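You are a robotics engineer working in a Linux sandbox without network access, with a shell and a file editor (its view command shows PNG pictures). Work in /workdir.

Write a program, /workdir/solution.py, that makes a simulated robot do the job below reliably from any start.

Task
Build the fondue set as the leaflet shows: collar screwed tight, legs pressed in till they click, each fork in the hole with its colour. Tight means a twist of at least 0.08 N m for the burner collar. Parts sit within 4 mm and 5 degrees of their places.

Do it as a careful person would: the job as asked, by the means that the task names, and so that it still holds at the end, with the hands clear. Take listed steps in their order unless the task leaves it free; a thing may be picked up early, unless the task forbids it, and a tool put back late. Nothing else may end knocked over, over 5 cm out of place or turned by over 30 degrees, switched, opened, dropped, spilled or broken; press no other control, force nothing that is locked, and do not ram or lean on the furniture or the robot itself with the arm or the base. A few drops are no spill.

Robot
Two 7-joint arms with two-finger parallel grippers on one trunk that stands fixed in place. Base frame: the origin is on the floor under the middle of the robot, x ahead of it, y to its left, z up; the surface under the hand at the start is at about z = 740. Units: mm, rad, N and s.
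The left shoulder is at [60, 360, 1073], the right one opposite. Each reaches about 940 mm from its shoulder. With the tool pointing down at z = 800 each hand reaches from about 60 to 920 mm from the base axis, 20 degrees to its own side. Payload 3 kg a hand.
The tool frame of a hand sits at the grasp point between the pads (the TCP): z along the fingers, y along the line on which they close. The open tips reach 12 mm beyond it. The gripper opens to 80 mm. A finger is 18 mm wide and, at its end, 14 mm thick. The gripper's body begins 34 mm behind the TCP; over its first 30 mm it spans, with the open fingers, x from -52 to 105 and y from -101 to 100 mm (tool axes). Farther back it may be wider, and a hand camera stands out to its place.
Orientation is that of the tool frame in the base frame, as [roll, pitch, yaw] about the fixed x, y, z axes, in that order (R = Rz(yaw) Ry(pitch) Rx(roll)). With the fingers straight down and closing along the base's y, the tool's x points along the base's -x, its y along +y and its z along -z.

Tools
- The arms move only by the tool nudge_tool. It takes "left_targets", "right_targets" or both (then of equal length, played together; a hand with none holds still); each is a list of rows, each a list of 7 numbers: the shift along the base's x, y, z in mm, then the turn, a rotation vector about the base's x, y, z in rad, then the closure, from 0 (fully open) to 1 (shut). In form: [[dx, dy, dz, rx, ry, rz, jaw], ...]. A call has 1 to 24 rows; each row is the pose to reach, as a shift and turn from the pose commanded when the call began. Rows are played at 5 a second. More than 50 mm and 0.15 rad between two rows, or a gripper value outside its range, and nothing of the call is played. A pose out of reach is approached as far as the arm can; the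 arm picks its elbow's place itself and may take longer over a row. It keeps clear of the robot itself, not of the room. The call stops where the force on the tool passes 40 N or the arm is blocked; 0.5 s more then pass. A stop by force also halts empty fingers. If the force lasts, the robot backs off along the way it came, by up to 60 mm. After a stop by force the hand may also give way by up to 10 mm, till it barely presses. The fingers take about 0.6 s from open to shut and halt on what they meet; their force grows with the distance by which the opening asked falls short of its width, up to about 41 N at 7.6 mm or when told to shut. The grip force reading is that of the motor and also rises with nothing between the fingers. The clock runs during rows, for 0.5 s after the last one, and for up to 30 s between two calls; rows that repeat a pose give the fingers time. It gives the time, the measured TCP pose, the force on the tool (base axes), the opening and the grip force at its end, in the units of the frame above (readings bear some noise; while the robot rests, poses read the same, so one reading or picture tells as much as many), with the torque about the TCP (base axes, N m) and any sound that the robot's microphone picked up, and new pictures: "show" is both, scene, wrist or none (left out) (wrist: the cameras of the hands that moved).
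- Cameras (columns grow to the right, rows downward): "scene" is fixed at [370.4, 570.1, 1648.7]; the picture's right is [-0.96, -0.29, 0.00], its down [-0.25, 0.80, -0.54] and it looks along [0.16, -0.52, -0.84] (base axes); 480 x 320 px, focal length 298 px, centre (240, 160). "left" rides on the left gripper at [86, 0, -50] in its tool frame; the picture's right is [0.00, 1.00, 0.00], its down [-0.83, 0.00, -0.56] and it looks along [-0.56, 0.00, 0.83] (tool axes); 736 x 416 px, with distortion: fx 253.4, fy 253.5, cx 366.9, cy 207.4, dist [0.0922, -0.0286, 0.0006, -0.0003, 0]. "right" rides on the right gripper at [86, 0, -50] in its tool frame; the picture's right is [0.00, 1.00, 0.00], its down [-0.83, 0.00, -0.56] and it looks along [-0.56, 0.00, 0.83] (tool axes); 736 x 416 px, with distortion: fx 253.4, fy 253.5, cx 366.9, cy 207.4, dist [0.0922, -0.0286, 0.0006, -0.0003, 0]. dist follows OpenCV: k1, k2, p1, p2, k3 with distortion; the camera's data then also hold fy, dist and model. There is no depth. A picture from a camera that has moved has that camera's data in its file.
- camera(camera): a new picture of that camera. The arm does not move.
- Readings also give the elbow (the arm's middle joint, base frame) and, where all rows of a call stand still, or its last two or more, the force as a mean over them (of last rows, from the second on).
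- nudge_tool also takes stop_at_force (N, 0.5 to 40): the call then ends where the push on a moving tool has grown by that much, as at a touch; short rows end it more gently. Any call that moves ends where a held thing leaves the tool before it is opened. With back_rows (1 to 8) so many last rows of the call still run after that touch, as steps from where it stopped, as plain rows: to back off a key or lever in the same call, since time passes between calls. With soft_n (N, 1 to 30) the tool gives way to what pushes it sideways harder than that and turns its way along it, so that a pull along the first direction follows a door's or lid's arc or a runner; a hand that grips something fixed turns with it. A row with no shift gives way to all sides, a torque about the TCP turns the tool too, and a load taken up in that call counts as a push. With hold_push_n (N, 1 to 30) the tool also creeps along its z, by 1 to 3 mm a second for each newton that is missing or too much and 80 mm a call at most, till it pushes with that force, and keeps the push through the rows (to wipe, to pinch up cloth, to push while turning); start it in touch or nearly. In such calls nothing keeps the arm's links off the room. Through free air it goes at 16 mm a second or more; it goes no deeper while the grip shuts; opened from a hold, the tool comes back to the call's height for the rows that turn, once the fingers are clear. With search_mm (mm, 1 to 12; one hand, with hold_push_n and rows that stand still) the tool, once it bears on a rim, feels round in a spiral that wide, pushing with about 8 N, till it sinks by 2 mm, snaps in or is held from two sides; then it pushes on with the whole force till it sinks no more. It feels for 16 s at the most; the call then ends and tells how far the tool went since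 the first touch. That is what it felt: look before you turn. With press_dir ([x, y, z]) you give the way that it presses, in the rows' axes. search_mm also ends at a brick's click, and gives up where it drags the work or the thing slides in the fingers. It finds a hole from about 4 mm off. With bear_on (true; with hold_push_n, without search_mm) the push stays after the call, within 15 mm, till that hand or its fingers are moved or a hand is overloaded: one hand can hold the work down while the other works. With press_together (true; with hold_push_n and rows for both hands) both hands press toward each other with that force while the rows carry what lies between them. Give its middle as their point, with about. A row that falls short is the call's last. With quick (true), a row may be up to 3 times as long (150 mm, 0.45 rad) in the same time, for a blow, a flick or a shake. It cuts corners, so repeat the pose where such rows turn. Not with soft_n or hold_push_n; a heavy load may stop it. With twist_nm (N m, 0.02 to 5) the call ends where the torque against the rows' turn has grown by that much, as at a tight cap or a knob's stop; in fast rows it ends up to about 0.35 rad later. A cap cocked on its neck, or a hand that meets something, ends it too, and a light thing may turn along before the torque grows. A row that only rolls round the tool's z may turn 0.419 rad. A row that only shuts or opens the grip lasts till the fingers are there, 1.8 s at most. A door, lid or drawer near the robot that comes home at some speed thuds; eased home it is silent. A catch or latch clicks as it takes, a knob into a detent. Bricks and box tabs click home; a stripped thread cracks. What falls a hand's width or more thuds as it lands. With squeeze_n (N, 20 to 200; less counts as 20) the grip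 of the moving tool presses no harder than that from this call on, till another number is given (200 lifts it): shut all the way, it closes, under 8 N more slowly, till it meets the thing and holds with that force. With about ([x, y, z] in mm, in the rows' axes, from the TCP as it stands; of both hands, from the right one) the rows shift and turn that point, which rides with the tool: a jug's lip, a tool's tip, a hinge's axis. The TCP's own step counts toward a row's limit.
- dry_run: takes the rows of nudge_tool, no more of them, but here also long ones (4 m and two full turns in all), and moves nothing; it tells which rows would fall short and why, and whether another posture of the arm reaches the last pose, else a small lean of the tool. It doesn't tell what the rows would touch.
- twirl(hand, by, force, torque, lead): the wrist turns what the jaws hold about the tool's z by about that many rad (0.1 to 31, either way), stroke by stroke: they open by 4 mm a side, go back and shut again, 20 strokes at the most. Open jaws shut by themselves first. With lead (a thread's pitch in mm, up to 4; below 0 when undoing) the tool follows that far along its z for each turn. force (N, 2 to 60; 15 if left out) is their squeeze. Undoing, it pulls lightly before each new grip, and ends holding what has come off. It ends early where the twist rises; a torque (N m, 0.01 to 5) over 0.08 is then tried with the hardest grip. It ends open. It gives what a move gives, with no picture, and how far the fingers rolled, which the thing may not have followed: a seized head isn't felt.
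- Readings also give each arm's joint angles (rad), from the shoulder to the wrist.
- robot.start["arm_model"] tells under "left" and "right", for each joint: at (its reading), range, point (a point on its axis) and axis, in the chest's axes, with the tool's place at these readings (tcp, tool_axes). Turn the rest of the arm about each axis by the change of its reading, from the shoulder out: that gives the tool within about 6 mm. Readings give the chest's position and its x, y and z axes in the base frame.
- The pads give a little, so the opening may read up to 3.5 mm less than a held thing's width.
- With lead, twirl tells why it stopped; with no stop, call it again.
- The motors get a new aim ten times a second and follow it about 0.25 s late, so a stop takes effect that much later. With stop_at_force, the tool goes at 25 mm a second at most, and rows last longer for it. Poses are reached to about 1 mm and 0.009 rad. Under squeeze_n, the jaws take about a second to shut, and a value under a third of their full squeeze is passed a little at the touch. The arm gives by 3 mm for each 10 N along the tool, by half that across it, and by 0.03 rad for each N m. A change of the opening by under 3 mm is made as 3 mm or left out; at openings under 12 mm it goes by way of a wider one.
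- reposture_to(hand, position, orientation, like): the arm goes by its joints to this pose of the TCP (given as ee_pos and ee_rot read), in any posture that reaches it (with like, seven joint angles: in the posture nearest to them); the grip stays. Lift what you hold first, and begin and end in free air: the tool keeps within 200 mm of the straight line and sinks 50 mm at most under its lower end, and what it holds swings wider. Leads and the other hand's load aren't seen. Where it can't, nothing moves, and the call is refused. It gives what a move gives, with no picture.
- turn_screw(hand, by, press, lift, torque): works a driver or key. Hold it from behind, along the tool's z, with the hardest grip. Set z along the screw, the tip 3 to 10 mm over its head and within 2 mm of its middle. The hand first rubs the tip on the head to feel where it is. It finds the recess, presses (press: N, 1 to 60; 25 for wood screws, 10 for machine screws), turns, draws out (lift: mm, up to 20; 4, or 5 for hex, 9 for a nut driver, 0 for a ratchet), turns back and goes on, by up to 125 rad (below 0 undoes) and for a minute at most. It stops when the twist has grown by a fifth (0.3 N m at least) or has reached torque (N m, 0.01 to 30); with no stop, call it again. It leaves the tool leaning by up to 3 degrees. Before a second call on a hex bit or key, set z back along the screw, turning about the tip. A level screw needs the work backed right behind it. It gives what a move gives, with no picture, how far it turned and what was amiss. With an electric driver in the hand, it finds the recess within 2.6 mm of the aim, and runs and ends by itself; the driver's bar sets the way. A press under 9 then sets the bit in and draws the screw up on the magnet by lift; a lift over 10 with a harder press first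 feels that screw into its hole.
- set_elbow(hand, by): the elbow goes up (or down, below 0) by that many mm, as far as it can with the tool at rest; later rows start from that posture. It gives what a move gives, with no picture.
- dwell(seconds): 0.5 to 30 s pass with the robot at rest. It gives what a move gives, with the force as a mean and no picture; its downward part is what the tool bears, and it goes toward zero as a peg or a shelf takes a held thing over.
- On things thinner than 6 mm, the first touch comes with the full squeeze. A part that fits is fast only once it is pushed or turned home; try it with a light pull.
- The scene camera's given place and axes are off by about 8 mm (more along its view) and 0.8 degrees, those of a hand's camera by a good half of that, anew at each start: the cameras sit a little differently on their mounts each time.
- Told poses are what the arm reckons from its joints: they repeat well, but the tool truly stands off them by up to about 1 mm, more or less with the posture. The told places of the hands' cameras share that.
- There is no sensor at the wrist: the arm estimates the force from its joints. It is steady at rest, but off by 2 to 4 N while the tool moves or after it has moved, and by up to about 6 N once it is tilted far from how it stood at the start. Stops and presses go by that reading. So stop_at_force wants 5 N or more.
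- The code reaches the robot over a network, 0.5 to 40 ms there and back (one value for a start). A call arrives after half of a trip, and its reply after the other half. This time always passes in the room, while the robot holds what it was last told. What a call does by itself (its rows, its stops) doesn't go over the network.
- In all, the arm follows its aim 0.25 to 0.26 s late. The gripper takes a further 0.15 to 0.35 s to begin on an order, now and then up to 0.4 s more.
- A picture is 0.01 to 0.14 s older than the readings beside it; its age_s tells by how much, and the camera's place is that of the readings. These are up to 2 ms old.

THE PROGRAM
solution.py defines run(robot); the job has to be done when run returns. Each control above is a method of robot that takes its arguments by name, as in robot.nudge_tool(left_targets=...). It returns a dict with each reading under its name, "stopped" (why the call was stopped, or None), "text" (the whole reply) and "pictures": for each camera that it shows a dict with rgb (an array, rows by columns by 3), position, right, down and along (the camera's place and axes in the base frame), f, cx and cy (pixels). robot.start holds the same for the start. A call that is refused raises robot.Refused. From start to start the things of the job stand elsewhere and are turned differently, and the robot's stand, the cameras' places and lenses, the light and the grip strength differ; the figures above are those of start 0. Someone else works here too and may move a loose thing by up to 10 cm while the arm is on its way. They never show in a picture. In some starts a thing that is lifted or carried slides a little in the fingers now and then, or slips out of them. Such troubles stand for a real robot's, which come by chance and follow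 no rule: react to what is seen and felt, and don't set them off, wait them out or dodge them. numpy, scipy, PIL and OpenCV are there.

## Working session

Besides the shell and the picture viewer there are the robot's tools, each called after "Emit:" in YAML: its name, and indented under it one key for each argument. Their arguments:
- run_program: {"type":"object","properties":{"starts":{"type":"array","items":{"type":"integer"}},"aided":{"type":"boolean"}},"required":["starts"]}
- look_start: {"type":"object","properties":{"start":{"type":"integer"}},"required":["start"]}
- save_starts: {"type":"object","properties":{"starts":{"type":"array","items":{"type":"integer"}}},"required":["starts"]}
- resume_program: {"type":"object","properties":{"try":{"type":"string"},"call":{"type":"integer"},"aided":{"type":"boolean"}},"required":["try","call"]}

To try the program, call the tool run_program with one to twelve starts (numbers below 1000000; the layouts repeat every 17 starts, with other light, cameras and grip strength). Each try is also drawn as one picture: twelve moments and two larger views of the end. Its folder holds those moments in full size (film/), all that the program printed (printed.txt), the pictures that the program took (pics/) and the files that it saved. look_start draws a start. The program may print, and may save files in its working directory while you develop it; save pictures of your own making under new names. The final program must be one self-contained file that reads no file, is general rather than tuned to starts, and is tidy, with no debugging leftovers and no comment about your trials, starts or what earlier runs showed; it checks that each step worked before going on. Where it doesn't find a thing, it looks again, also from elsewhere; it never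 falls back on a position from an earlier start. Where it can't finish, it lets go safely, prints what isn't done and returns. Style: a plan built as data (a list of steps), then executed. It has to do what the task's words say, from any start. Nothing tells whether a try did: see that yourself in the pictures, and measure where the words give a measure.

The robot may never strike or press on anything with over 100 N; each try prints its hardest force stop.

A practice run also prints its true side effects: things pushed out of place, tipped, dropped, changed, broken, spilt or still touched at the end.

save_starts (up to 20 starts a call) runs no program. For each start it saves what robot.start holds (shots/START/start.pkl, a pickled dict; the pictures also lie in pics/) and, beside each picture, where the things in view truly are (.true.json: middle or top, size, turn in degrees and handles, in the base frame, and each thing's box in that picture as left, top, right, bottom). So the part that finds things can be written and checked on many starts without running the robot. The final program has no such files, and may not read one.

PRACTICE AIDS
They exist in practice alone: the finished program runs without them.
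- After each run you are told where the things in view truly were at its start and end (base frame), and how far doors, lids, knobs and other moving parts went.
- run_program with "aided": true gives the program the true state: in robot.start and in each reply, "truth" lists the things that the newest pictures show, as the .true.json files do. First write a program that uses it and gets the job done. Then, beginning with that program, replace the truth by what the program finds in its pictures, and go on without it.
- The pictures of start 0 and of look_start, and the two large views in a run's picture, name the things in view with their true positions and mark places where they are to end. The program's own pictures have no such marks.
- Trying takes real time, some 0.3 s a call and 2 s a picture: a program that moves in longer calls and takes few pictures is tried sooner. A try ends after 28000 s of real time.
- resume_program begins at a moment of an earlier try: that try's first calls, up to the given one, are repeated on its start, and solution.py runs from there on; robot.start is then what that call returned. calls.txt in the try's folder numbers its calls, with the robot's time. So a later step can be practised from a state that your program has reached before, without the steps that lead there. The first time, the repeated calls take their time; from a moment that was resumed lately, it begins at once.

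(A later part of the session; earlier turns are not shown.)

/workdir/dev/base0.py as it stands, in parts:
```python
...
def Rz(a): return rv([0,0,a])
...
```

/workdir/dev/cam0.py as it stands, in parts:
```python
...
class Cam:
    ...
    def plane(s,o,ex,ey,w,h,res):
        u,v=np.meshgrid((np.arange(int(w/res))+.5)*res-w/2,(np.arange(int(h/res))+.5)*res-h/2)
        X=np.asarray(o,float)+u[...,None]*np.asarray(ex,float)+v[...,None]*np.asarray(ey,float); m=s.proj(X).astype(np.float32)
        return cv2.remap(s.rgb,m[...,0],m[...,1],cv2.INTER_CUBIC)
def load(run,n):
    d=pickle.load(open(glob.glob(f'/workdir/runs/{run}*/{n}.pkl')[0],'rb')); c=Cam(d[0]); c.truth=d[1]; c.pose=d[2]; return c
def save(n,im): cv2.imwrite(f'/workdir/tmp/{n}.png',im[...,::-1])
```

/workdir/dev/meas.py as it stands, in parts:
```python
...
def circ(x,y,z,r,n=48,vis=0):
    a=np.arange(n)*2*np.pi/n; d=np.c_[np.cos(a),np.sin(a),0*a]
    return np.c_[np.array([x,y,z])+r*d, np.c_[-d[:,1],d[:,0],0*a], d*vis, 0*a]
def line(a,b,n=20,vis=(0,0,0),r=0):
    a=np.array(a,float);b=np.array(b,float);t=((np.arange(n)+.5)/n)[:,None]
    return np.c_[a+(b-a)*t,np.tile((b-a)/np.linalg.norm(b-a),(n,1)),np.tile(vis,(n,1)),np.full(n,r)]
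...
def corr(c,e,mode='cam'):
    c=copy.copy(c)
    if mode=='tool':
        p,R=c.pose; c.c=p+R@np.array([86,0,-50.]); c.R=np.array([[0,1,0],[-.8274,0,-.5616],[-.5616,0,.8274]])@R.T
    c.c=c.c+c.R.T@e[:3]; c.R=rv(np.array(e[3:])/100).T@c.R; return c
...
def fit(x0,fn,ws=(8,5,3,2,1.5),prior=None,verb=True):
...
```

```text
{'stopped': None, 'text': 'every row is in reach', 'every row is in reach': '', 'truth': [{'name': 'fondue board', 'centre': [663.0, -64.0, 761.0], 'size': [350.0, 210.0, 42.0], 'yaw': -87.0, 'tilt': 0, 'foot_top_z': [740.0, 782.0]}, {'name': 'burner bowl', 'centre': [574.0, -306.0, 753.0], 'size': [53.0, 112.0, 27.0], 'yaw': -76.0, 'tilt': 0, 'foot_top_z': [740.0, 767.0]}, {'name': 'fuel cup', 'centre': [469.0, -331.0, 756.0], 'size': [44.0, 44.0, 33.0], 'yaw': -115.0, 'tilt': 0, 'foot_top_z': [740.0, 773.0]}, {'name': 'snuffer', 'centre': [472.0, -62.0, 753.0], 'size': [35.0, 35.0, 26.0], 'yaw': 93.0, 'tilt': 0, 'foot_top_z': [740.0, 766.0]}, {'name': 'pot ring', 'centre': [500.0, -497.0, 748.0], 'size': [152.0, 152.0, 17.0], 'yaw': 41.0, 'tilt': 0, 'foot_top_z': [740.0, 757.0]}, {'name': 'cheese pot', 'centre': [810.0, -462.0, 778.0], 'size': [144.0, 223.0, 76.0], 'yaw': -148.0, 'tilt': 0, 'foot_top_z': [740.0, 816.0]}, {'name': 'fork rail', 'centre': [855.0, 255.0, 762.0], 'size': [44.0, 200.0, 45.0], 'yaw': -78.0, 'tilt': 0, 'foot_top_z': [740.0, 785.0]}, {'name': 'red dipping fork', 'centre': [598.0, 222.0, 760.0], 'size': [13.0, 13.0, 215.0], 'yaw': -86.0, 'tilt': 90, 'foot_top_z': [752.0, 768.0]}, {'name': 'yellow dipping fork', 'centre': [591.0, 324.0, 760.0], 'size': [13.0, 13.0, 215.0], 'yaw': -86.0, 'tilt': 90, 'foot_top_z': [752.0, 768.0]}, {'name': 'green dipping fork', 'centre': [603.0, 154.0, 760.0], 'size': [13.0, 13.0, 215.0], 'yaw':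 -86.0, 'tilt': 90, 'foot_top_z': [752.0, 768.0]}, {'name': 'blue dipping fork', 'centre': [594.0, 290.0, 760.0], 'size': [13.0, 13.0, 215.0], 'yaw': -86.0, 'tilt': 90, 'foot_top_z': [752.0, 768.0]}, {'name': 'white dipping fork', 'centre': [601.0, 188.0, 760.0], 'size': [13.0, 13.0, 215.0], 'yaw': -86.0, 'tilt': 90, 'foot_top_z': [752.0, 768.0]}, {'name': 'purple dipping fork', 'centre': [596.0, 256.0, 760.0], 'size': [13.0, 13.0, 215.0], 'yaw': -86.0, 'tilt': 90, 'foot_top_z': [752.0, 768.0]}, {'name': 'pickle bowl', 'centre': [858.0, -6.0, 761.0], 'size': [56.0, 53.0, 42.0], 'yaw': -55.0, 'tilt': 0, 'foot_top_z': [740.0, 782.0]}, {'name': 'pickle bowl', 'centre': [842.0, 123.0, 761.0], 'size': [56.0, 53.0, 42.0], 'yaw': -64.0, 'tilt': 0, 'foot_top_z': [740.0, 782.0]}, {'name': 'pickle bowl', 'centre': [831.0, -246.0, 761.0], 'size': [56.0, 53.0, 42.0], 'yaw': -75.0, 'tilt': 0, 'foot_top_z': [740.0, 782.0]}], 'pictures': {}}

start 7: the program ran to its end; ended at 44 s after 26 calls; force stops 0; side effects: none; picture: runs/006_start7/film.png
truly, at the start (base frame, mm): fondue board middle [667.0, 7.0, 761.0], turned -92.0 degrees; burner bowl middle [539.0, -302.0, 753.0], turned 12.0 degrees; fuel cup middle [516.0, -198.0, 756.0], turned -176.0 degrees; snuffer middle [498.0, 71.0, 753.0], turned -73.0 degrees; pot ring middle [564.0, -471.0, 748.0], turned 165.0 degrees; cheese pot middle [830.0, -344.0, 778.0], turned -63.0 degrees; fork rail middle [818.0, 351.0, 762.0], turned -177.0 degrees; red dipping fork middle [643.0, 386.0, 760.0], turned -91.0 degrees; yellow dipping fork middle [645.0, 488.0, 760.0], turned -91.0 degrees; green dipping fork middle [642.0, 318.0, 760.0], turned -91.0 degrees; blue dipping fork middle [645.0, 454.0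, 760.0], turned -91.0 degrees; white dipping fork middle [643.0, 352.0, 760.0], turned -91.0 degrees; purple dipping fork middle [644.0, 420.0, 760.0], turned -91.0 degrees; pickle bowl middle [834.0, 142.0, 761.0], turned 124.0 degrees; pickle bowl middle [838.0, 11.0, 761.0], turned 19.0 degrees; pickle bowl middle [846.0, -157.0, 761.0], turned 36.0 degrees
truly, at the end (base frame, mm): fondue board middle [667.0, 7.0, 761.0], turned -92.0 degrees; burner bowl middle [539.0, -302.0, 753.0], turned 12.0 degrees; fuel cup middle [516.0, -198.0, 756.0], turned -176.0 degrees; snuffer middle [498.0, 71.0, 753.0], turned -73.0 degrees; pot ring middle [564.0, -471.0, 748.0], turned 165.0 degrees; cheese pot middle [830.0, -344.0, 778.0], turned -63.0 degrees; fork rail middle [818.0, 351.0, 762.0], turned -177.0 degrees; red dipping fork middle [643.0, 386.0, 760.0], turned -91.0 degrees; yellow dipping fork middle [645.0, 488.0, 760.0], turned -91.0 degrees; green dipping fork middle [642.0, 318.0, 760.0], turned -91.0 degrees; blue dipping fork middle [645.0, 454.0, 760.0], turned -91.0 degrees; white dipping fork middle [643.0, 352.0, 760.0], turned -91.0 degrees; purple dipping fork middle [644.0, 420.0, 760.0], turned -91.0 degrees; pickle bowl middle [834.0, 142.0, 761.0], turned 124.0 degrees; pickle bowl middle [838.0, 11.0, 761.0], turned 19.0 degrees; pickle bowl middle [846.0, -157.0, 761.0], turned 36.0 degrees
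0, 53.0, 42.0], 'yaw': 36.0, 'tilt': 0, 'foot_top_z': [740.0, 782.0]}], 'pictures': {}}
{'stopped': None, 'text': 'every row is in reach', 'every row is in reach': '', 'truth': [{'name': 'fondue board', 'centre': [667.0, 7.0, 761.0], 'size': [350.0, 210.0, 42.0], 'yaw': -92.0, 'tilt': 0, 'foot_top_z': [740.0, 782.0]}, {'name': 'burner bowl', 'centre': [539.0, -302.0, 753.0], 'size': [53.0, 112.0, 27.0], 'yaw': 12.0, 'tilt': 0, 'foot_top_z': [740.0, 767.0]}, {'name': 'fuel cup', 'centre': [516.0, -198.0, 756.0], 'size': [44.0, 44.0, 33.0], 'yaw': -176.0, 'tilt': 0, 'foot_top_z': [740.0, 773.0]}, {'name': 'snuffer', 'centre': [498.0, 71.0, 753.0], 'size': [35.0, 35.0, 26.0], 'yaw': -73.0, 'tilt': 0, 'foot_top_z': [740.0, 766.0]}, {'name': 'pot ring', 'centre': [564.0, -471.0, 748.0], 'size': [152.0, 152.0, 17.0], 'yaw': 165.0, 'tilt': 0, 'foot_top_z': [740.0, 757.0]}, {'name': 'cheese pot', 'centre': [830.0, -344.0, 778.0], 'size': [144.0, 223.0, 76.0], 'yaw': -63.0, 'tilt': 0, 'foot_top_z': [740.0, 816.0]}, {'name': 'fork rail', 'centre': [818.0, 351.0, 762.0], 'size': [44.0, 200.0, 45.0], 'yaw': -177.0, 'tilt': 0, 'foot_top_z': [740.0, 785.0]}, {'name': 'red dipping fork', 'centre': [643.0, 386.0, 760.0], 'size': [13.0, 13.0, 215.0], 'yaw': -91.0, 'tilt': 90, 'foot_top_z': [752.0, 768.0]}, {'name': 'yellow dipping fork', 'centre': [645.0, 488.0, 760.0], 'size': [13.0, 13.0, 215.0], 'yaw': -91.0, 'tilt': 90, 'foot_top_z': [752.0, 768.0]}, {'name': 'green dipping fork', 'centre': [642.0, 318.0, 760.0], 'size': [13.0, 13.0, 215.0], 'yaw': -91.0, 'tilt': 90, 'foot_top_z': [752.0, 768.0]}, {'name': 'blue dipping fork', 'centre': [645.0, 454.0, 760.0], 'size': [13.0, 13.0, 215.0], 'yaw': -91.0, 'tilt': 90, 'foot_top_z': [752.0, 768.0]}, {'name': 'white dipping fork', 'centre':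 [643.0, 352.0, 760.0], 'size': [13.0, 13.0, 215.0], 'yaw': -91.0, 'tilt': 90, 'foot_top_z': [752.0, 768.0]}, {'name': 'purple dipping fork', 'centre': [644.0, 420.0, 760.0], 'size': [13.0, 13.0, 215.0], 'yaw': -91.0, 'tilt': 90, 'foot_top_z': [752.0, 768.0]}, {'name': 'pickle bowl', 'centre': [834.0, 142.0, 761.0], 'size': [56.0, 53.0, 42.0], 'yaw': 124.0, 'tilt': 0, 'foot_top_z': [740.0, 782.0]}, {'name': 'pickle bowl', 'centre': [838.0, 11.0, 761.0], 'size': [56.0, 53.0, 42.0], 'yaw': 19.0, 'tilt': 0, 'foot_top_z': [740.0, 782.0]}, {'name': 'pickle bowl', 'centre': [846.0, -157.0, 761.0], 'size': [56.0, 53.0, 42.0], 'yaw': 36.0, 'tilt': 0, 'foot_top_z': [740.0, 782.0]}], 'pictures': {}}

start 8: the program ran to its end; ended at 43 s after 26 calls; force stops 0; side effects: none; picture: runs/006_start8/film.png
truly, at the start (base frame, mm): fondue board middle [663.0, -150.0, 761.0], turned -90.0 degrees; burner bowl middle [497.0, -416.0, 753.0], turned -95.0 degrees; fuel cup middle [605.0, -376.0, 756.0], turned -128.0 degrees; snuffer middle [486.0, -107.0, 753.0], turned -163.0 degrees; pot ring middle [526.0, -627.0, 748.0], turned 63.0 degrees; cheese pot middle [805.0, -536.0, 778.0], turned -29.0 degrees; fork rail middle [852.0, 158.0, 762.0], turned -37.0 degrees; red dipping fork middle [537.0, 208.0, 760.0], turned -86.0 degrees; yellow dipping fork middle [529.0, 309.0, 760.0], turned -86.0 degrees; green dipping fork middle [541.0, 140.0, 760.0], turned -86.0 degrees; blue dipping fork middle [532.0, 275.0, 760.0], turned -86.0 degrees; white dipping fork middle [539.0, 174.0, 760.0], turned -86.0 degrees; purple dipping fork middle [534.0, 242.0, 760.0], turned -86.0 degrees; pickle bowl middle [863.0, -60.0, 761.0], turned -2.0 degrees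; pickle bowl middle [829.0, -149.0, 761.0], turned -85.0 degrees; pickle bowl middle [834.0, -295.0, 761.0], turned -149.0 degrees
truly, at the end (base frame, mm): fondue board middle [663.0, -150.0, 761.0], turned -90.0 degrees; burner bowl middle [497.0, -416.0, 753.0], turned -95.0 degrees; fuel cup middle [605.0, -376.0, 756.0], turned -128.0 degrees; snuffer middle [486.0, -107.0, 753.0], turned -163.0 degrees; pot ring middle [526.0, -627.0, 748.0], turned 63.0 degrees; cheese pot middle [805.0, -536.0, 778.0], turned -29.0 degrees; fork rail middle [852.0, 158.0, 762.0], turned -37.0 degrees; red dipping fork middle [537.0, 208.0, 760.0], turned -86.0 degrees; yellow dipping fork middle [529.0, 309.0, 760.0], turned -86.0 degrees; green dipping fork middle [541.0, 140.0, 760.0], turned -86.0 degrees; blue dipping fork middle [532.0, 275.0, 760.0], turned -86.0 degrees; white dipping fork middle [539.0, 174.0, 760.0], turned -86.0 degrees; purple dipping fork middle [534.0, 242.0, 760.0], turned -86.0 degrees; pickle bowl middle [863.0, -60.0, 761.0], turned -2.0 degrees; pickle bowl middle [829.0, -149.0, 761.0], turned -85.0 degrees; pickle bowl middle [834.0, -295.0, 761.0], turned -149.0 degrees
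'yaw': -100.0, 'tilt': 0, 'foot_top_z': [740.0, 765.0]}], 'pictures': {}}
{'stopped': None, 'text': 'every row is in reach', 'every row is in reach': '', 'truth': [{'name': 'fondue board', 'centre': [663.0, -150.0, 761.0], 'size': [350.0, 210.0, 42.0], 'yaw': -90.0, 'tilt': 0, 'foot_top_z': [740.0, 782.0]}, {'name': 'burner bowl', 'centre': [497.0, -416.0, 753.0], 'size': [53.0, 112.0, 27.0], 'yaw': -95.0, 'tilt': 0, 'foot_top_z': [740.0, 767.0]}, {'name': 'fuel cup', 'centre': [605.0, -376.0, 756.0], 'size': [44.0, 44.0, 33.0], 'yaw': -128.0, 'tilt': 0, 'foot_top_z': [740.0, 773.0]}, {'name': 'snuffer', 'centre': [486.0, -107.0, 753.0], 'size': [35.0, 35.0, 26.0], 'yaw': -163.0, 'tilt': 0, 'foot_top_z': [740.0, 766.0]}, {'name': 'cheese pot', 'centre': [805.0, -536.0, 778.0], 'size': [144.0, 223.0, 76.0], 'yaw': -29.0, 'tilt': 0, 'foot_top_z': [740.0, 816.0]}, {'name': 'fork rail', 'centre': [852.0, 158.0, 762.0], 'size': [44.0, 200.0, 45.0], 'yaw': -37.0, 'tilt': 0, 'foot_top_z': [740.0, 785.0]}, {'name': 'red dipping fork', 'centre': [537.0, 208.0, 760.0], 'size': [13.0, 13.0, 215.0], 'yaw': -86.0, 'tilt': 90, 'foot_top_z': [752.0, 768.0]}, {'name': 'yellow dipping fork', 'centre': [529.0, 309.0, 760.0], 'size': [13.0, 13.0, 215.0], 'yaw': -86.0, 'tilt': 90, 'foot_top_z': [752.0, 768.0]}, {'name': 'green dipping fork', 'centre': [541.0, 140.0, 760.0], 'size': [13.0, 13.0, 215.0], 'yaw': -86.0, 'tilt': 90, 'foot_top_z': [752.0, 768.0]}, {'name': 'blue dipping fork', 'centre': [532.0, 275.0, 760.0], 'size': [13.0, 13.0, 215.0], 'yaw': -86.0, 'tilt': 90, 'foot_top_z': [752.0, 768.0]}, {'name': 'white dipping fork', 'centre': [539.0, 174.0, 760.0], 'size': [13.0, 13.0, 215.0], 'yaw': -86.0, 'tilt': 90, 'foot_top_z': [752.0, 768.0]}, {'name': 'purple dipping fork', 'centre':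 [534.0, 242.0, 760.0], 'size': [13.0, 13.0, 215.0], 'yaw': -86.0, 'tilt': 90, 'foot_top_z': [752.0, 768.0]}, {'name': 'pickle bowl', 'centre': [863.0, -60.0, 761.0], 'size': [56.0, 53.0, 42.0], 'yaw': -2.0, 'tilt': 0, 'foot_top_z': [740.0, 782.0]}, {'name': 'pickle bowl', 'centre': [829.0, -149.0, 761.0], 'size': [56.0, 53.0, 42.0], 'yaw': -85.0, 'tilt': 0, 'foot_top_z': [740.0, 782.0]}, {'name': 'pickle bowl', 'centre': [834.0, -295.0, 761.0], 'size': [56.0, 53.0, 42.0], 'yaw': -149.0, 'tilt': 0, 'foot_top_z': [740.0, 782.0]}, {'name': 'burner collar', 'centre': [506.0, -222.0, 752.0], 'size': [59.0, 56.0, 25.0], 'yaw': -100.0, 'tilt': 0, 'foot_top_z': [740.0, 765.0]}], 'pictures': {}}
```

```bash
cd /workdir; grep -h STOP runs/006_start*/printed.txt | head; cut -c1-420 runs/006_start0/printed.txt | head -3; sed -i '/dry_run/d' dev/e4.py; cat dev/base0.py dev/e4.py > solution.py
```

```text
STOP None [10. 21. -5.]
STOP None [ 0.  3. -0.]
{'stopped': None, 'text': 'right hand would fall short: row 2 (row 2: the arm is stretched; short by 311.0 mm and 0.0 rad; no clear posture reaches the last pose from here)', 'right hand would fall short': 'row 2 (row 2: the arm is stretched; short by 311.0 mm and 0.0 rad; no clear posture reaches the last pose from here)', 'truth': [{'name': 'fondue board', 'centre': [667.0, -30.0, 761.0], 'size': [350.0, 210.0, 42.
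{'stopped': None, 'text': 'every row is in reach', 'every row is in reach': '', 'truth': [{'name': 'fondue board', 'centre': [667.0, -30.0, 761.0], 'size': [350.0, 210.0, 42.0], 'yaw': -89.0, 'tilt': 0, 'foot_top_z': [740.0, 782.0]}, {'name': 'snuffer', 'centre': [471.0, -9.0, 753.0], 'size': [35.0, 35.0, 26.0], 'yaw': -75.0, 'tilt': 0, 'foot_top_z': [740.0, 766.0]}, {'name': 'cheese pot', 'centre': [766.0, -388.0, 7
```

Emit:
run_program:
  starts: [9,10,11,12,13,14,15,16]
  aided: true

```text
start 9: the program ran to its end; ended at 43 s after 24 calls; force stops 0; side effects: none; picture: runs/007_start9/film.png
truly, at the start (base frame, mm): fondue board middle [544.0, 10.0, 761.0], turned -90.0 degrees; burner bowl middle [407.0, -261.0, 753.0], turned -85.0 degrees; fuel cup middle [371.0, -86.0, 756.0], turned 135.0 degrees; snuffer middle [339.0, 105.0, 753.0], turned 112.0 degrees; pot ring middle [436.0, -418.0, 748.0], turned -10.0 degrees; cheese pot middle [613.0, -317.0, 778.0], turned -2.0 degrees; fork rail middle [665.0, 364.0, 762.0], turned 10.0 degrees; red dipping fork middle [472.0, 335.0, 760.0], turned -84.0 degrees; yellow dipping fork middle [460.0, 436.0, 760.0], turned -84.0 degrees; green dipping fork middle [480.0, 267.0, 760.0], turned -84.0 degrees; blue dipping fork middle [464.0, 402.0, 760.0], turned -84.0 degrees; white dipping fork middle [476.0, 301.0, 760.0], turned -84.0 degrees; purple dipping fork middle [468.0, 369.0, 760.0], turned -84.0 degrees; pickle bowl middle [740.0, -8.0, 761.0], turned 6.0 degrees; pickle bowl middle [740.0, -103.0, 761.0], turned 3.0 degrees; pickle bowl middle [759.0, 185.0, 761.0], turned 43.0 degrees
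truly, at the end (base frame, mm): fondue board middle [544.0, 10.0, 761.0], turned -90.0 degrees; burner bowl middle [407.0, -261.0, 753.0], turned -85.0 degrees; fuel cup middle [371.0, -86.0, 756.0], turned 135.0 degrees; snuffer middle [339.0, 105.0, 753.0], turned 112.0 degrees; pot ring middle [436.0, -418.0, 748.0], turned -10.0 degrees; cheese pot middle [613.0, -317.0, 778.0], turned -2.0 degrees; fork rail middle [665.0, 364.0, 762.0], turned 10.0 degrees; red dipping fork middle [472.0, 335.0, 760.0], turned -84.0 degrees; yellow dipping fork middle [460.0, 436.0, 760.0], turned -84.0 degrees; green dipping fork middle [480.0, 267.0, 760.0], turned -84.0 degrees; blue dipping fork middle [464.0, 402.0, 760.0], turned -84.0 degrees; white dipping fork middle [476.0, 301.0, 760.0], turned -84.0 degrees; purple dipping fork middle [468.0, 369.0, 760.0], turned -84.0 degrees; pickle bowl middle [740.0, -8.0, 761.0], turned 6.0 degrees; pickle bowl middle [740.0, -103.0, 761.0], turned 3.0 degrees; pickle bowl middle [759.0, 185.0, 761.0], turned 43.0 degrees

start 10: the program ran to its end; ended at 42 s after 24 calls; force stops 0; side effects: none; picture: runs/007_start10/film.png
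truly, at the start (base frame, mm): fondue board middle [557.0, 45.0, 761.0], turned -88.0 degrees; burner bowl middle [476.0, -220.0, 753.0], turned -101.0 degrees; fuel cup middle [398.0, -139.0, 756.0], turned 89.0 degrees; snuffer middle [373.0, 39.0, 753.0], turned -90.0 degrees; pot ring middle [426.0, -382.0, 748.0], turned -7.0 degrees; cheese pot middle [652.0, -411.0, 778.0], turned 87.0 degrees; fork rail middle [775.0, 393.0, 762.0], turned -168.0 degrees; red dipping fork middle [551.0, 378.0, 760.0], turned -95.0 degrees; yellow dipping fork middle [558.0, 480.0, 760.0], turned -95.0 degrees; green dipping fork middle [546.0, 310.0, 760.0], turned -95.0 degrees; blue dipping fork middle [556.0, 446.0, 760.0], turned -95.0 degrees; white dipping fork middle [548.0, 344.0, 760.0], turned -95.0 degrees; purple dipping fork middle [553.0, 412.0, 760.0], turned -95.0 degrees; pickle bowl middle [741.0, 179.0, 761.0], turned 165.0 degrees; pickle bowl middle [594.0, -241.0, 761.0], turned 85.0 degrees; pickle bowl middle [749.0, -90.0, 761.0], turned -106.0 degrees
truly, at the end (base frame, mm): fondue board middle [557.0, 45.0, 761.0], turned -88.0 degrees; burner bowl middle [476.0, -220.0, 753.0], turned -101.0 degrees; fuel cup middle [398.0, -139.0, 756.0], turned 89.0 degrees; snuffer middle [373.0, 39.0, 753.0], turned -90.0 degrees; pot ring middle [426.0, -382.0, 748.0], turned -7.0 degrees; cheese pot middle [652.0, -411.0, 778.0], turned 87.0 degrees; fork rail middle [775.0, 393.0, 762.0], turned -168.0 degrees; red dipping fork middle [551.0, 378.0, 760.0], turned -95.0 degrees; yellow dipping fork middle [558.0, 480.0, 760.0], turned -95.0 degrees; green dipping fork middle [546.0, 310.0, 760.0], turned -95.0 degrees; blue dipping fork middle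 [556.0, 446.0, 760.0], turned -95.0 degrees; white dipping fork middle [548.0, 344.0, 760.0], turned -95.0 degrees; purple dipping fork middle [553.0, 412.0, 760.0], turned -95.0 degrees; pickle bowl middle [741.0, 179.0, 761.0], turned 165.0 degrees; pickle bowl middle [594.0, -241.0, 761.0], turned 85.0 degrees; pickle bowl middle [749.0, -90.0, 761.0], turned -106.0 degrees

start 11: the program ran to its end; ended at 44 s after 24 calls; force stops 0; side effects: none; picture: runs/007_start11/film.png
truly, at the start (base frame, mm): fondue board middle [660.0, -94.0, 761.0], turned -90.0 degrees; burner bowl middle [511.0, -352.0, 753.0], turned 50.0 degrees; fuel cup middle [501.0, -247.0, 756.0], turned 131.0 degrees; snuffer middle [482.0, -69.0, 753.0], turned 40.0 degrees; pot ring middle [510.0, -512.0, 748.0], turned -96.0 degrees; cheese pot middle [728.0, -382.0, 778.0], turned 91.0 degrees; fork rail middle [824.0, 198.0, 762.0], turned 95.0 degrees; red dipping fork middle [578.0, 252.0, 760.0], turned -83.0 degrees; yellow dipping fork middle [565.0, 354.0, 760.0], turned -83.0 degrees; green dipping fork middle [587.0, 185.0, 760.0], turned -83.0 degrees; blue dipping fork middle [569.0, 320.0, 760.0], turned -83.0 degrees; white dipping fork middle [582.0, 219.0, 760.0], turned -83.0 degrees; purple dipping fork middle [574.0, 286.0, 760.0], turned -83.0 degrees; pickle bowl middle [825.0, 52.0, 761.0], turned -114.0 degrees; pickle bowl middle [842.0, -82.0, 761.0], turned -133.0 degrees; pickle bowl middle [822.0, -185.0, 761.0], turned -69.0 degrees
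truly, at the end (base frame, mm): fondue board middle [660.0, -94.0, 761.0], turned -90.0 degrees; burner bowl middle [511.0, -352.0, 753.0], turned 50.0 degrees; fuel cup middle [501.0, -247.0, 756.0], turned 131.0 degrees; snuffer middle [482.0, -69.0, 753.0], turned 40.0 degrees; pot ring middle [510.0, -512.0, 748.0], turned -96.0 degrees; cheese pot middle [728.0, -382.0, 778.0], turned 91.0 degrees; fork rail middle [824.0, 198.0, 762.0], turned 95.0 degrees; red dipping fork middle [578.0, 252.0, 760.0], turned -83.0 degrees; yellow dipping fork middle [565.0, 354.0, 760.0], turned -83.0 degrees; green dipping fork middle [587.0, 185.0, 760.0], turned -83.0 degrees; blue dipping fork middle [569.0, 320.0, 760.0], turned -83.0 degrees; white dipping fork middle [582.0, 219.0, 760.0], turned -83.0 degrees; purple dipping fork middle [574.0, 286.0, 760.0], turned -83.0 degrees; pickle bowl middle [825.0, 52.0, 761.0], turned -114.0 degrees; pickle bowl middle [842.0, -82.0, 761.0], turned -133.0 degrees; pickle bowl middle [822.0, -185.0, 761.0], turned -69.0 degrees

start 12: the program ran to its end; ended at 41 s after 24 calls; force stops 0; side effects: none; picture: runs/007_start12/film.png
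truly, at the start (base frame, mm): fondue board middle [622.0, -16.0, 761.0], turned -91.0 degrees; burner bowl middle [496.0, -311.0, 753.0], turned -112.0 degrees; snuffer middle [419.0, -2.0, 753.0], turned 81.0 degrees; pot ring middle [507.0, -483.0, 748.0], turned -90.0 degrees; cheese pot middle [724.0, -485.0, 778.0], turned -145.0 degrees; fork rail middle [826.0, 330.0, 762.0], turned -90.0 degrees; red dipping fork middle [530.0, 322.0, 760.0], turned -107.0 degrees; yellow dipping fork middle [560.0, 419.0, 760.0], turned -107.0 degrees; green dipping fork middle [510.0, 257.0, 760.0], turned -107.0 degrees; blue dipping fork middle [550.0, 387.0, 760.0], turned -107.0 degrees; white dipping fork middle [520.0, 289.0, 760.0], turned -107.0 degrees; purple dipping fork middle [540.0, 354.0, 760.0], turned -107.0 degrees; pickle bowl middle [811.0, 2.0, 761.0], turned 12.0 degrees; pickle bowl middle [723.0, 231.0, 761.0], turned 126.0 degrees; pickle bowl middle [785.0, -246.0, 761.0], turned 92.0 degrees; burner collar middle [439.0, -99.0, 752.0], turned 178.0 degrees
truly, at the end (base frame, mm): fondue board middle [622.0, -16.0, 761.0], turned -91.0 degrees; burner bowl middle [496.0, -311.0, 753.0], turned -112.0 degrees; fuel cup middle [420.0, -175.0, 756.0], turned 62.0 degrees; snuffer middle [419.0, -2.0, 753.0], turned 81.0 degrees; pot ring middle [507.0, -483.0, 748.0], turned -90.0 degrees; cheese pot middle [724.0, -485.0, 778.0], turned -145.0 degrees; fork rail middle [826.0, 330.0, 762.0], turned -90.0 degrees; red dipping fork middle [530.0, 322.0, 760.0], turned -107.0 degrees; yellow dipping fork middle [560.0, 419.0, 760.0], turned -107.0 degrees; green dipping fork middle [510.0, 257.0, 760.0], turned -107.0 degrees; blue dipping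 fork middle [550.0, 387.0, 760.0], turned -107.0 degrees; white dipping fork middle [520.0, 289.0, 760.0], turned -107.0 degrees; purple dipping fork middle [540.0, 354.0, 760.0], turned -107.0 degrees; pickle bowl middle [811.0, 2.0, 761.0], turned 12.0 degrees; pickle bowl middle [723.0, 231.0, 761.0], turned 126.0 degrees; pickle bowl middle [785.0, -246.0, 761.0], turned 92.0 degrees

start 13: the program ran to its end; ended at 44 s after 24 calls; force stops 0; side effects: none; picture: runs/007_start13/film.png
truly, at the start (base frame, mm): fondue board middle [671.0, -86.0, 761.0], turned -87.0 degrees; burner bowl middle [554.0, -329.0, 753.0], turned 86.0 degrees; fuel cup middle [496.0, -458.0, 756.0], turned -108.0 degrees; snuffer middle [458.0, -283.0, 753.0], turned 27.0 degrees; pot ring middle [658.0, -540.0, 748.0], turned -166.0 degrees; cheese pot middle [890.0, -494.0, 778.0], turned 9.0 degrees; fork rail middle [875.0, 285.0, 762.0], turned 131.0 degrees; red dipping fork middle [538.0, 267.0, 760.0], turned -85.0 degrees; yellow dipping fork middle [528.0, 369.0, 760.0], turned -85.0 degrees; green dipping fork middle [545.0, 200.0, 760.0], turned -85.0 degrees; blue dipping fork middle [532.0, 335.0, 760.0], turned -85.0 degrees; white dipping fork middle [541.0, 233.0, 760.0], turned -85.0 degrees; purple dipping fork middle [535.0, 301.0, 760.0], turned -85.0 degrees; pickle bowl middle [880.0, 56.0, 761.0], turned 176.0 degrees; pickle bowl middle [852.0, -49.0, 761.0], turned -17.0 degrees; pickle bowl middle [856.0, -164.0, 761.0], turned 43.0 degrees
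truly, at the end (base frame, mm): fondue board middle [671.0, -86.0, 761.0], turned -87.0 degrees; burner bowl middle [554.0, -329.0, 753.0], turned 86.0 degrees; fuel cup middle [496.0, -458.0, 756.0], turned -108.0 degrees; snuffer middle [458.0, -283.0, 753.0], turned 27.0 degrees; pot ring middle [658.0, -540.0, 748.0], turned -166.0 degrees; cheese pot middle [890.0, -494.0, 778.0], turned 9.0 degrees; fork rail middle [875.0, 285.0, 762.0], turned 131.0 degrees; red dipping fork middle [538.0, 267.0, 760.0], turned -85.0 degrees; yellow dipping fork middle [528.0, 369.0, 760.0], turned -85.0 degrees; green dipping fork middle [545.0, 200.0, 760.0], turned -85.0 degrees; blue dipping fork middle [532.0, 335.0, 760.0], turned -85.0 degrees; white dipping fork middle [541.0, 233.0, 760.0], turned -85.0 degrees; purple dipping fork middle [535.0, 301.0, 760.0], turned -85.0 degrees; pickle bowl middle [880.0, 56.0, 761.0], turned 176.0 degrees; pickle bowl middle [852.0, -49.0, 761.0], turned -17.0 degrees; pickle bowl middle [856.0, -164.0, 761.0], turned 43.0 degrees

start 14: the program ran to its end; ended at 42 s after 24 calls; force stops 0; side effects: none; picture: runs/007_start14/film.png
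truly, at the start (base frame, mm): fondue board middle [632.0, -62.0, 761.0], turned -92.0 degrees; burner bowl middle [439.0, -342.0, 753.0], turned 34.0 degrees; fuel cup middle [447.0, -226.0, 756.0], turned 147.0 degrees; snuffer middle [450.0, -45.0, 753.0], turned 64.0 degrees; pot ring middle [471.0, -517.0, 748.0], turned 164.0 degrees; cheese pot middle [667.0, -441.0, 778.0], turned -172.0 degrees; fork rail middle [533.0, 486.0, 762.0], turned 103.0 degrees; red dipping fork middle [553.0, 287.0, 760.0], turned -107.0 degrees; yellow dipping fork middle [581.0, 385.0, 760.0], turned -107.0 degrees; green dipping fork middle [534.0, 221.0, 760.0], turned -107.0 degrees; blue dipping fork middle [572.0, 352.0, 760.0], turned -107.0 degrees; white dipping fork middle [543.0, 254.0, 760.0], turned -107.0 degrees; purple dipping fork middle [562.0, 319.0, 760.0], turned -107.0 degrees; pickle bowl middle [797.0, 81.0, 761.0], turned 16.0 degrees; pickle bowl middle [780.0, 230.0, 761.0], turned 127.0 degrees; pickle bowl middle [810.0, -58.0, 761.0], turned -155.0 degrees
truly, at the end (base frame, mm): fondue board middle [632.0, -62.0, 761.0], turned -92.0 degrees; burner bowl middle [439.0, -342.0, 753.0], turned 34.0 degrees; fuel cup middle [447.0, -226.0, 756.0], turned 147.0 degrees; snuffer middle [450.0, -45.0, 753.0], turned 64.0 degrees; pot ring middle [471.0, -517.0, 748.0], turned 164.0 degrees; cheese pot middle [667.0, -441.0, 778.0], turned -172.0 degrees; fork rail middle [533.0, 486.0, 762.0], turned 103.0 degrees; red dipping fork middle [553.0, 287.0, 760.0], turned -107.0 degrees; yellow dipping fork middle [581.0, 385.0, 760.0], turned -107.0 degrees; green dipping fork middle [534.0, 221.0, 760.0], turned -107.0 degrees; blue dipping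 fork middle [572.0, 352.0, 760.0], turned -107.0 degrees; white dipping fork middle [543.0, 254.0, 760.0], turned -107.0 degrees; purple dipping fork middle [562.0, 319.0, 760.0], turned -107.0 degrees; pickle bowl middle [797.0, 81.0, 761.0], turned 16.0 degrees; pickle bowl middle [780.0, 230.0, 761.0], turned 127.0 degrees; pickle bowl middle [810.0, -58.0, 761.0], turned -155.0 degrees

start 15: the program ran to its end; ended at 44 s after 24 calls; force stops 0; side effects: none; picture: runs/007_start15/film.png
truly, at the start (base frame, mm): fondue board middle [661.0, -134.0, 761.0], turned -89.0 degrees; burner bowl middle [606.0, -390.0, 753.0], turned -65.0 degrees; fuel cup middle [455.0, -383.0, 756.0], turned -31.0 degrees; snuffer middle [502.0, -138.0, 753.0], turned -112.0 degrees; pot ring middle [625.0, -583.0, 748.0], turned 89.0 degrees; cheese pot middle [852.0, -504.0, 778.0], turned -73.0 degrees; fork rail middle [816.0, 255.0, 762.0], turned 115.0 degrees; red dipping fork middle [546.0, 225.0, 760.0], turned -89.0 degrees; yellow dipping fork middle [543.0, 327.0, 760.0], turned -89.0 degrees; green dipping fork middle [548.0, 157.0, 760.0], turned -89.0 degrees; blue dipping fork middle [544.0, 293.0, 760.0], turned -89.0 degrees; white dipping fork middle [547.0, 191.0, 760.0], turned -89.0 degrees; purple dipping fork middle [545.0, 259.0, 760.0], turned -89.0 degrees; pickle bowl middle [844.0, 62.0, 761.0], turned -157.0 degrees; pickle bowl middle [826.0, -109.0, 761.0], turned -88.0 degrees; pickle bowl middle [850.0, -190.0, 761.0], turned 75.0 degrees
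truly, at the end (base frame, mm): fondue board middle [661.0, -134.0, 761.0], turned -89.0 degrees; burner bowl middle [606.0, -390.0, 753.0], turned -65.0 degrees; fuel cup middle [455.0, -383.0, 756.0], turned -31.0 degrees; snuffer middle [502.0, -138.0, 753.0], turned -112.0 degrees; pot ring middle [625.0, -583.0, 748.0], turned 89.0 degrees; cheese pot middle [852.0, -504.0, 778.0], turned -73.0 degrees; fork rail middle [816.0, 255.0, 762.0], turned 115.0 degrees; red dipping fork middle [546.0, 225.0, 760.0], turned -89.0 degrees; yellow dipping fork middle [543.0, 327.0, 760.0], turned -89.0 degrees; green dipping fork middle [548.0, 157.0, 760.0], turned -89.0 degrees; blue dipping fork middle [544.0, 293.0, 760.0], turned -89.0 degrees; white dipping fork middle [547.0, 191.0, 760.0], turned -89.0 degrees; purple dipping fork middle [545.0, 259.0, 760.0], turned -89.0 degrees; pickle bowl middle [844.0, 62.0, 761.0], turned -157.0 degrees; pickle bowl middle [826.0, -109.0, 761.0], turned -88.0 degrees; pickle bowl middle [850.0, -190.0, 761.0], turned 75.0 degrees

start 16: the program ran to its end; ended at 44 s after 24 calls; force stops 0; side effects: none; picture: runs/007_start16/film.png
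truly, at the start (base frame, mm): fondue board middle [641.0, -102.0, 761.0], turned -90.0 degrees; burner bowl middle [517.0, -335.0, 753.0], turned -92.0 degrees; fuel cup middle [660.0, -485.0, 756.0], turned 76.0 degrees; snuffer middle [490.0, -220.0, 753.0], turned 19.0 degrees; pot ring middle [508.0, -474.0, 748.0], turned 86.0 degrees; cheese pot middle [905.0, -448.0, 778.0], turned 61.0 degrees; fork rail middle [831.0, 306.0, 762.0], turned -164.0 degrees; red dipping fork middle [586.0, 254.0, 760.0], turned -97.0 degrees; yellow dipping fork middle [599.0, 355.0, 760.0], turned -97.0 degrees; green dipping fork middle [578.0, 186.0, 760.0], turned -97.0 degrees; blue dipping fork middle [595.0, 321.0, 760.0], turned -97.0 degrees; white dipping fork middle [582.0, 220.0, 760.0], turned -97.0 degrees; purple dipping fork middle [591.0, 287.0, 760.0], turned -97.0 degrees; pickle bowl middle [817.0, -48.0, 761.0], turned -65.0 degrees; pickle bowl middle [832.0, 116.0, 761.0], turned -69.0 degrees; pickle bowl middle [844.0, -262.0, 761.0], turned -51.0 degrees
truly, at the end (base frame, mm): fondue board middle [641.0, -102.0, 761.0], turned -90.0 degrees; burner bowl middle [517.0, -335.0, 753.0], turned -92.0 degrees; fuel cup middle [660.0, -485.0, 756.0], turned 76.0 degrees; snuffer middle [490.0, -220.0, 753.0], turned 19.0 degrees; pot ring middle [508.0, -474.0, 748.0], turned 86.0 degrees; cheese pot middle [905.0, -448.0, 778.0], turned 61.0 degrees; fork rail middle [831.0, 306.0, 762.0], turned -164.0 degrees; red dipping fork middle [586.0, 254.0, 760.0], turned -97.0 degrees; yellow dipping fork middle [599.0, 355.0, 760.0], turned -97.0 degrees; green dipping fork middle [578.0, 186.0, 760.0], turned -97.0 degrees; blue dipping fork middle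 [595.0, 321.0, 760.0], turned -97.0 degrees; white dipping fork middle [582.0, 220.0, 760.0], turned -97.0 degrees; purple dipping fork middle [591.0, 287.0, 760.0], turned -97.0 degrees; pickle bowl middle [817.0, -48.0, 761.0], turned -65.0 degrees; pickle bowl middle [832.0, 116.0, 761.0], turned -69.0 degrees; pickle bowl middle [844.0, -262.0, 761.0], turned -51.0 degrees
```

```bash
cd /workdir/dev; cat > m5.py <<'E'
from meas import *
def data(s):
    D,T,A=pickle.load(open(glob.glob(f'/workdir/runs/00[67]_start{s}/data.pkl')[0],'rb'))
    out=[]
    for tag,h,P,pose,op in D:
        c=Cam(P); c.pose=pose; c.tag=tag; c.h=h; out.append(c)
    return out,T
def board(g=(45.3,7.85,27.2,25.2,-135,66,0,0)):
    a,rb,rc,rr,ry,rx,oy,ox=g
    return np.concatenate([circ(ox+sx*a,oy+sy*a,0,rb,20) for sx in(-1,1) for sy in(-1,1)]+[circ(ox,oy,0,rc)]+[circ(k*rx,ry,0,rr) for k in(-1,0,1)]+[line([105,-175,0],[105,175,0],30,(1,0,30)),line([-105,-175,0],[-105,175,0],30,(-1,0,30)),line([-105,175,0],[105,175,0],20,(0,1,30)),line([-105,-175,0],[105,-175,0],20,(0,-1,30))])
if __name__=='__main__':
  M=board(); ims=[]; fing=[]; C={}
  for s in range(17):
    D,T=data(s); B=[t for t in T if t['name']=='fondue board'][0]
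    V=[c for c in D if c.tag=='cal']
    fn=lambda x:[(corr(c,x[4:10] if c.h=='left' else x[10:16],'tool'),M,x[:3],Rz(np.radians(x[3]))) for c in V]
    x=fit([*B['centre'][:2],765.5,B['yaw']+90]+[0]*12,fn,ws=(14,12,10,8,5,3,2,1.5),verb=False); C[s]=x
    print(s,x[:4]-[*B['centre'][:2],765.5,B['yaw']+90],x[4:10],x[10:16])
    c=[c for c in D if c.tag=='leaf'][0]
    ims.append(cv2.resize(c.rgb[130:290,250:490][::-1,::-1],None,fx=1.3,fy=1.3,interpolation=cv2.INTER_CUBIC))
    for h,e in (('left',x[4:10]),('right',x[10:16])):
        c=corr([c for c in V if c.h==h][2],e,'tool'); p,R=c.pose
        fing.append(c.plane(p+R@[0,0,0],R[:,1],-R[:,2],130,60,.2).astype(float))
  pickle.dump(C,open('cals.pkl','wb'))
  save('a',np.vstack([np.hstack(ims[i:i+6]) for i in (0,6)]))
  pickle.dump(fing,open('../tmp/fing.pkl','wb'))
E
python3 m5.py
```

```text
0 [-0.14  0.19 -0.23  0.02] [ 0.38 -5.59  5.91 -0.94 -0.25  0.63] [  1.1    2.93 -11.3    0.74  -0.35   0.16]
1 [-0.08  0.65  0.11 -0.24] [ 2.8  -0.03 15.79  0.88  0.34  0.47] [ 1.35 -2.17 -7.31 -0.06 -0.15  0.23]
2 [ 0.16  0.6  -0.04 -0.16] [-0.81  0.43  3.5   0.12 -0.29 -0.24] [-2.14 -1.52 -7.49 -0.64 -0.21 -1.15]
3 [ 0.56  1.22  0.64 -0.18] [ 2.61 -2.38  7.67 -1.25  0.12  0.75] [ 3.62  0.08 -1.98  0.1  -0.49  0.96]
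4 [-0.12 -0.43 -0.56 -0.41] [ 3.44  2.59  0.79 -0.56 -0.65  0.64] [-3.5  -3.74 -2.92  0.13 -0.23  1.37]
5 [0.41 0.59 0.24 0.63] [-5.43 -1.76 -3.63 -0.85  0.28 -0.13] [ 4.12  0.01  4.46  0.2   0.96 -0.76]
6 [0.01 0.53 0.17 0.41] [ 0.91  3.81  1.66  0.18 -0.29 -0.31] [ 2.42  1.78 -4.66 -0.01 -0.49  0.35]
7 [-0.5  -0.12 -0.73  0.4 ] [-0.7  -0.3  -1.44 -0.53  1.3   0.33] [ 2.48  3.81 -4.37  0.27  0.12 -0.2 ]
8 [-0.64  0.08 -0.28  0.3 ] [-2.72  1.58 -0.47  0.    1.51  0.26] [-7.11  2.55 -4.69 -0.08  0.03 -0.29]
9 [0.16 0.15 0.49 0.11] [  3.21   5.17 -10.53  -0.87  -0.64  -0.36] [ 2.37  0.24 -1.2  -0.41 -0.68  0.8 ]
10 [-0.25 -0.09  0.39  0.56] [-5.53  2.43 -7.41  0.37  0.48 -0.65] [-2.94 -1.15 -0.96 -0.91  0.57  0.87]
11 [-0.24 -0.2   0.45 -0.04] [-1.33  2.56  1.12  0.52  0.12 -0.63] [-1.98 -0.97  6.05 -0.34 -0.2  -0.81]
12 [ 0.41  0.36  0.12 -0.22] [-4.85  0.36 -3.89  0.01  0.72 -0.04] [-6.59 -2.06 -4.03 -0.04  0.81 -0.88]
13 [-0.57 -0.03 -0.31 -0.11] [-4.27  0.41 -0.92 -0.13 -0.7   0.58] [-1.99 -4.1   2.85 -0.02 -0.2  -0.6 ]
14 [-0.2   0.22  0.03 -0.48] [-5.73  2.5  -6.65 -0.14 -0.52  0.72] [ 0.97  3.2  12.23  0.12 -0.3   0.6 ]
15 [-0.29  0.15  0.64  0.34] [-2.69  2.95 -8.29 -0.29  0.16 -0.17] [ 2.2  -2.6  -4.74 -0.3   0.09  0.64]
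16 [ 0.12  0.14 -0.17 -0.23] [  4.63   2.9  -10.54  -0.32  -1.01   0.76] [-0.03 -2.61  9.57 -0.93 -0.21  0.14]
```

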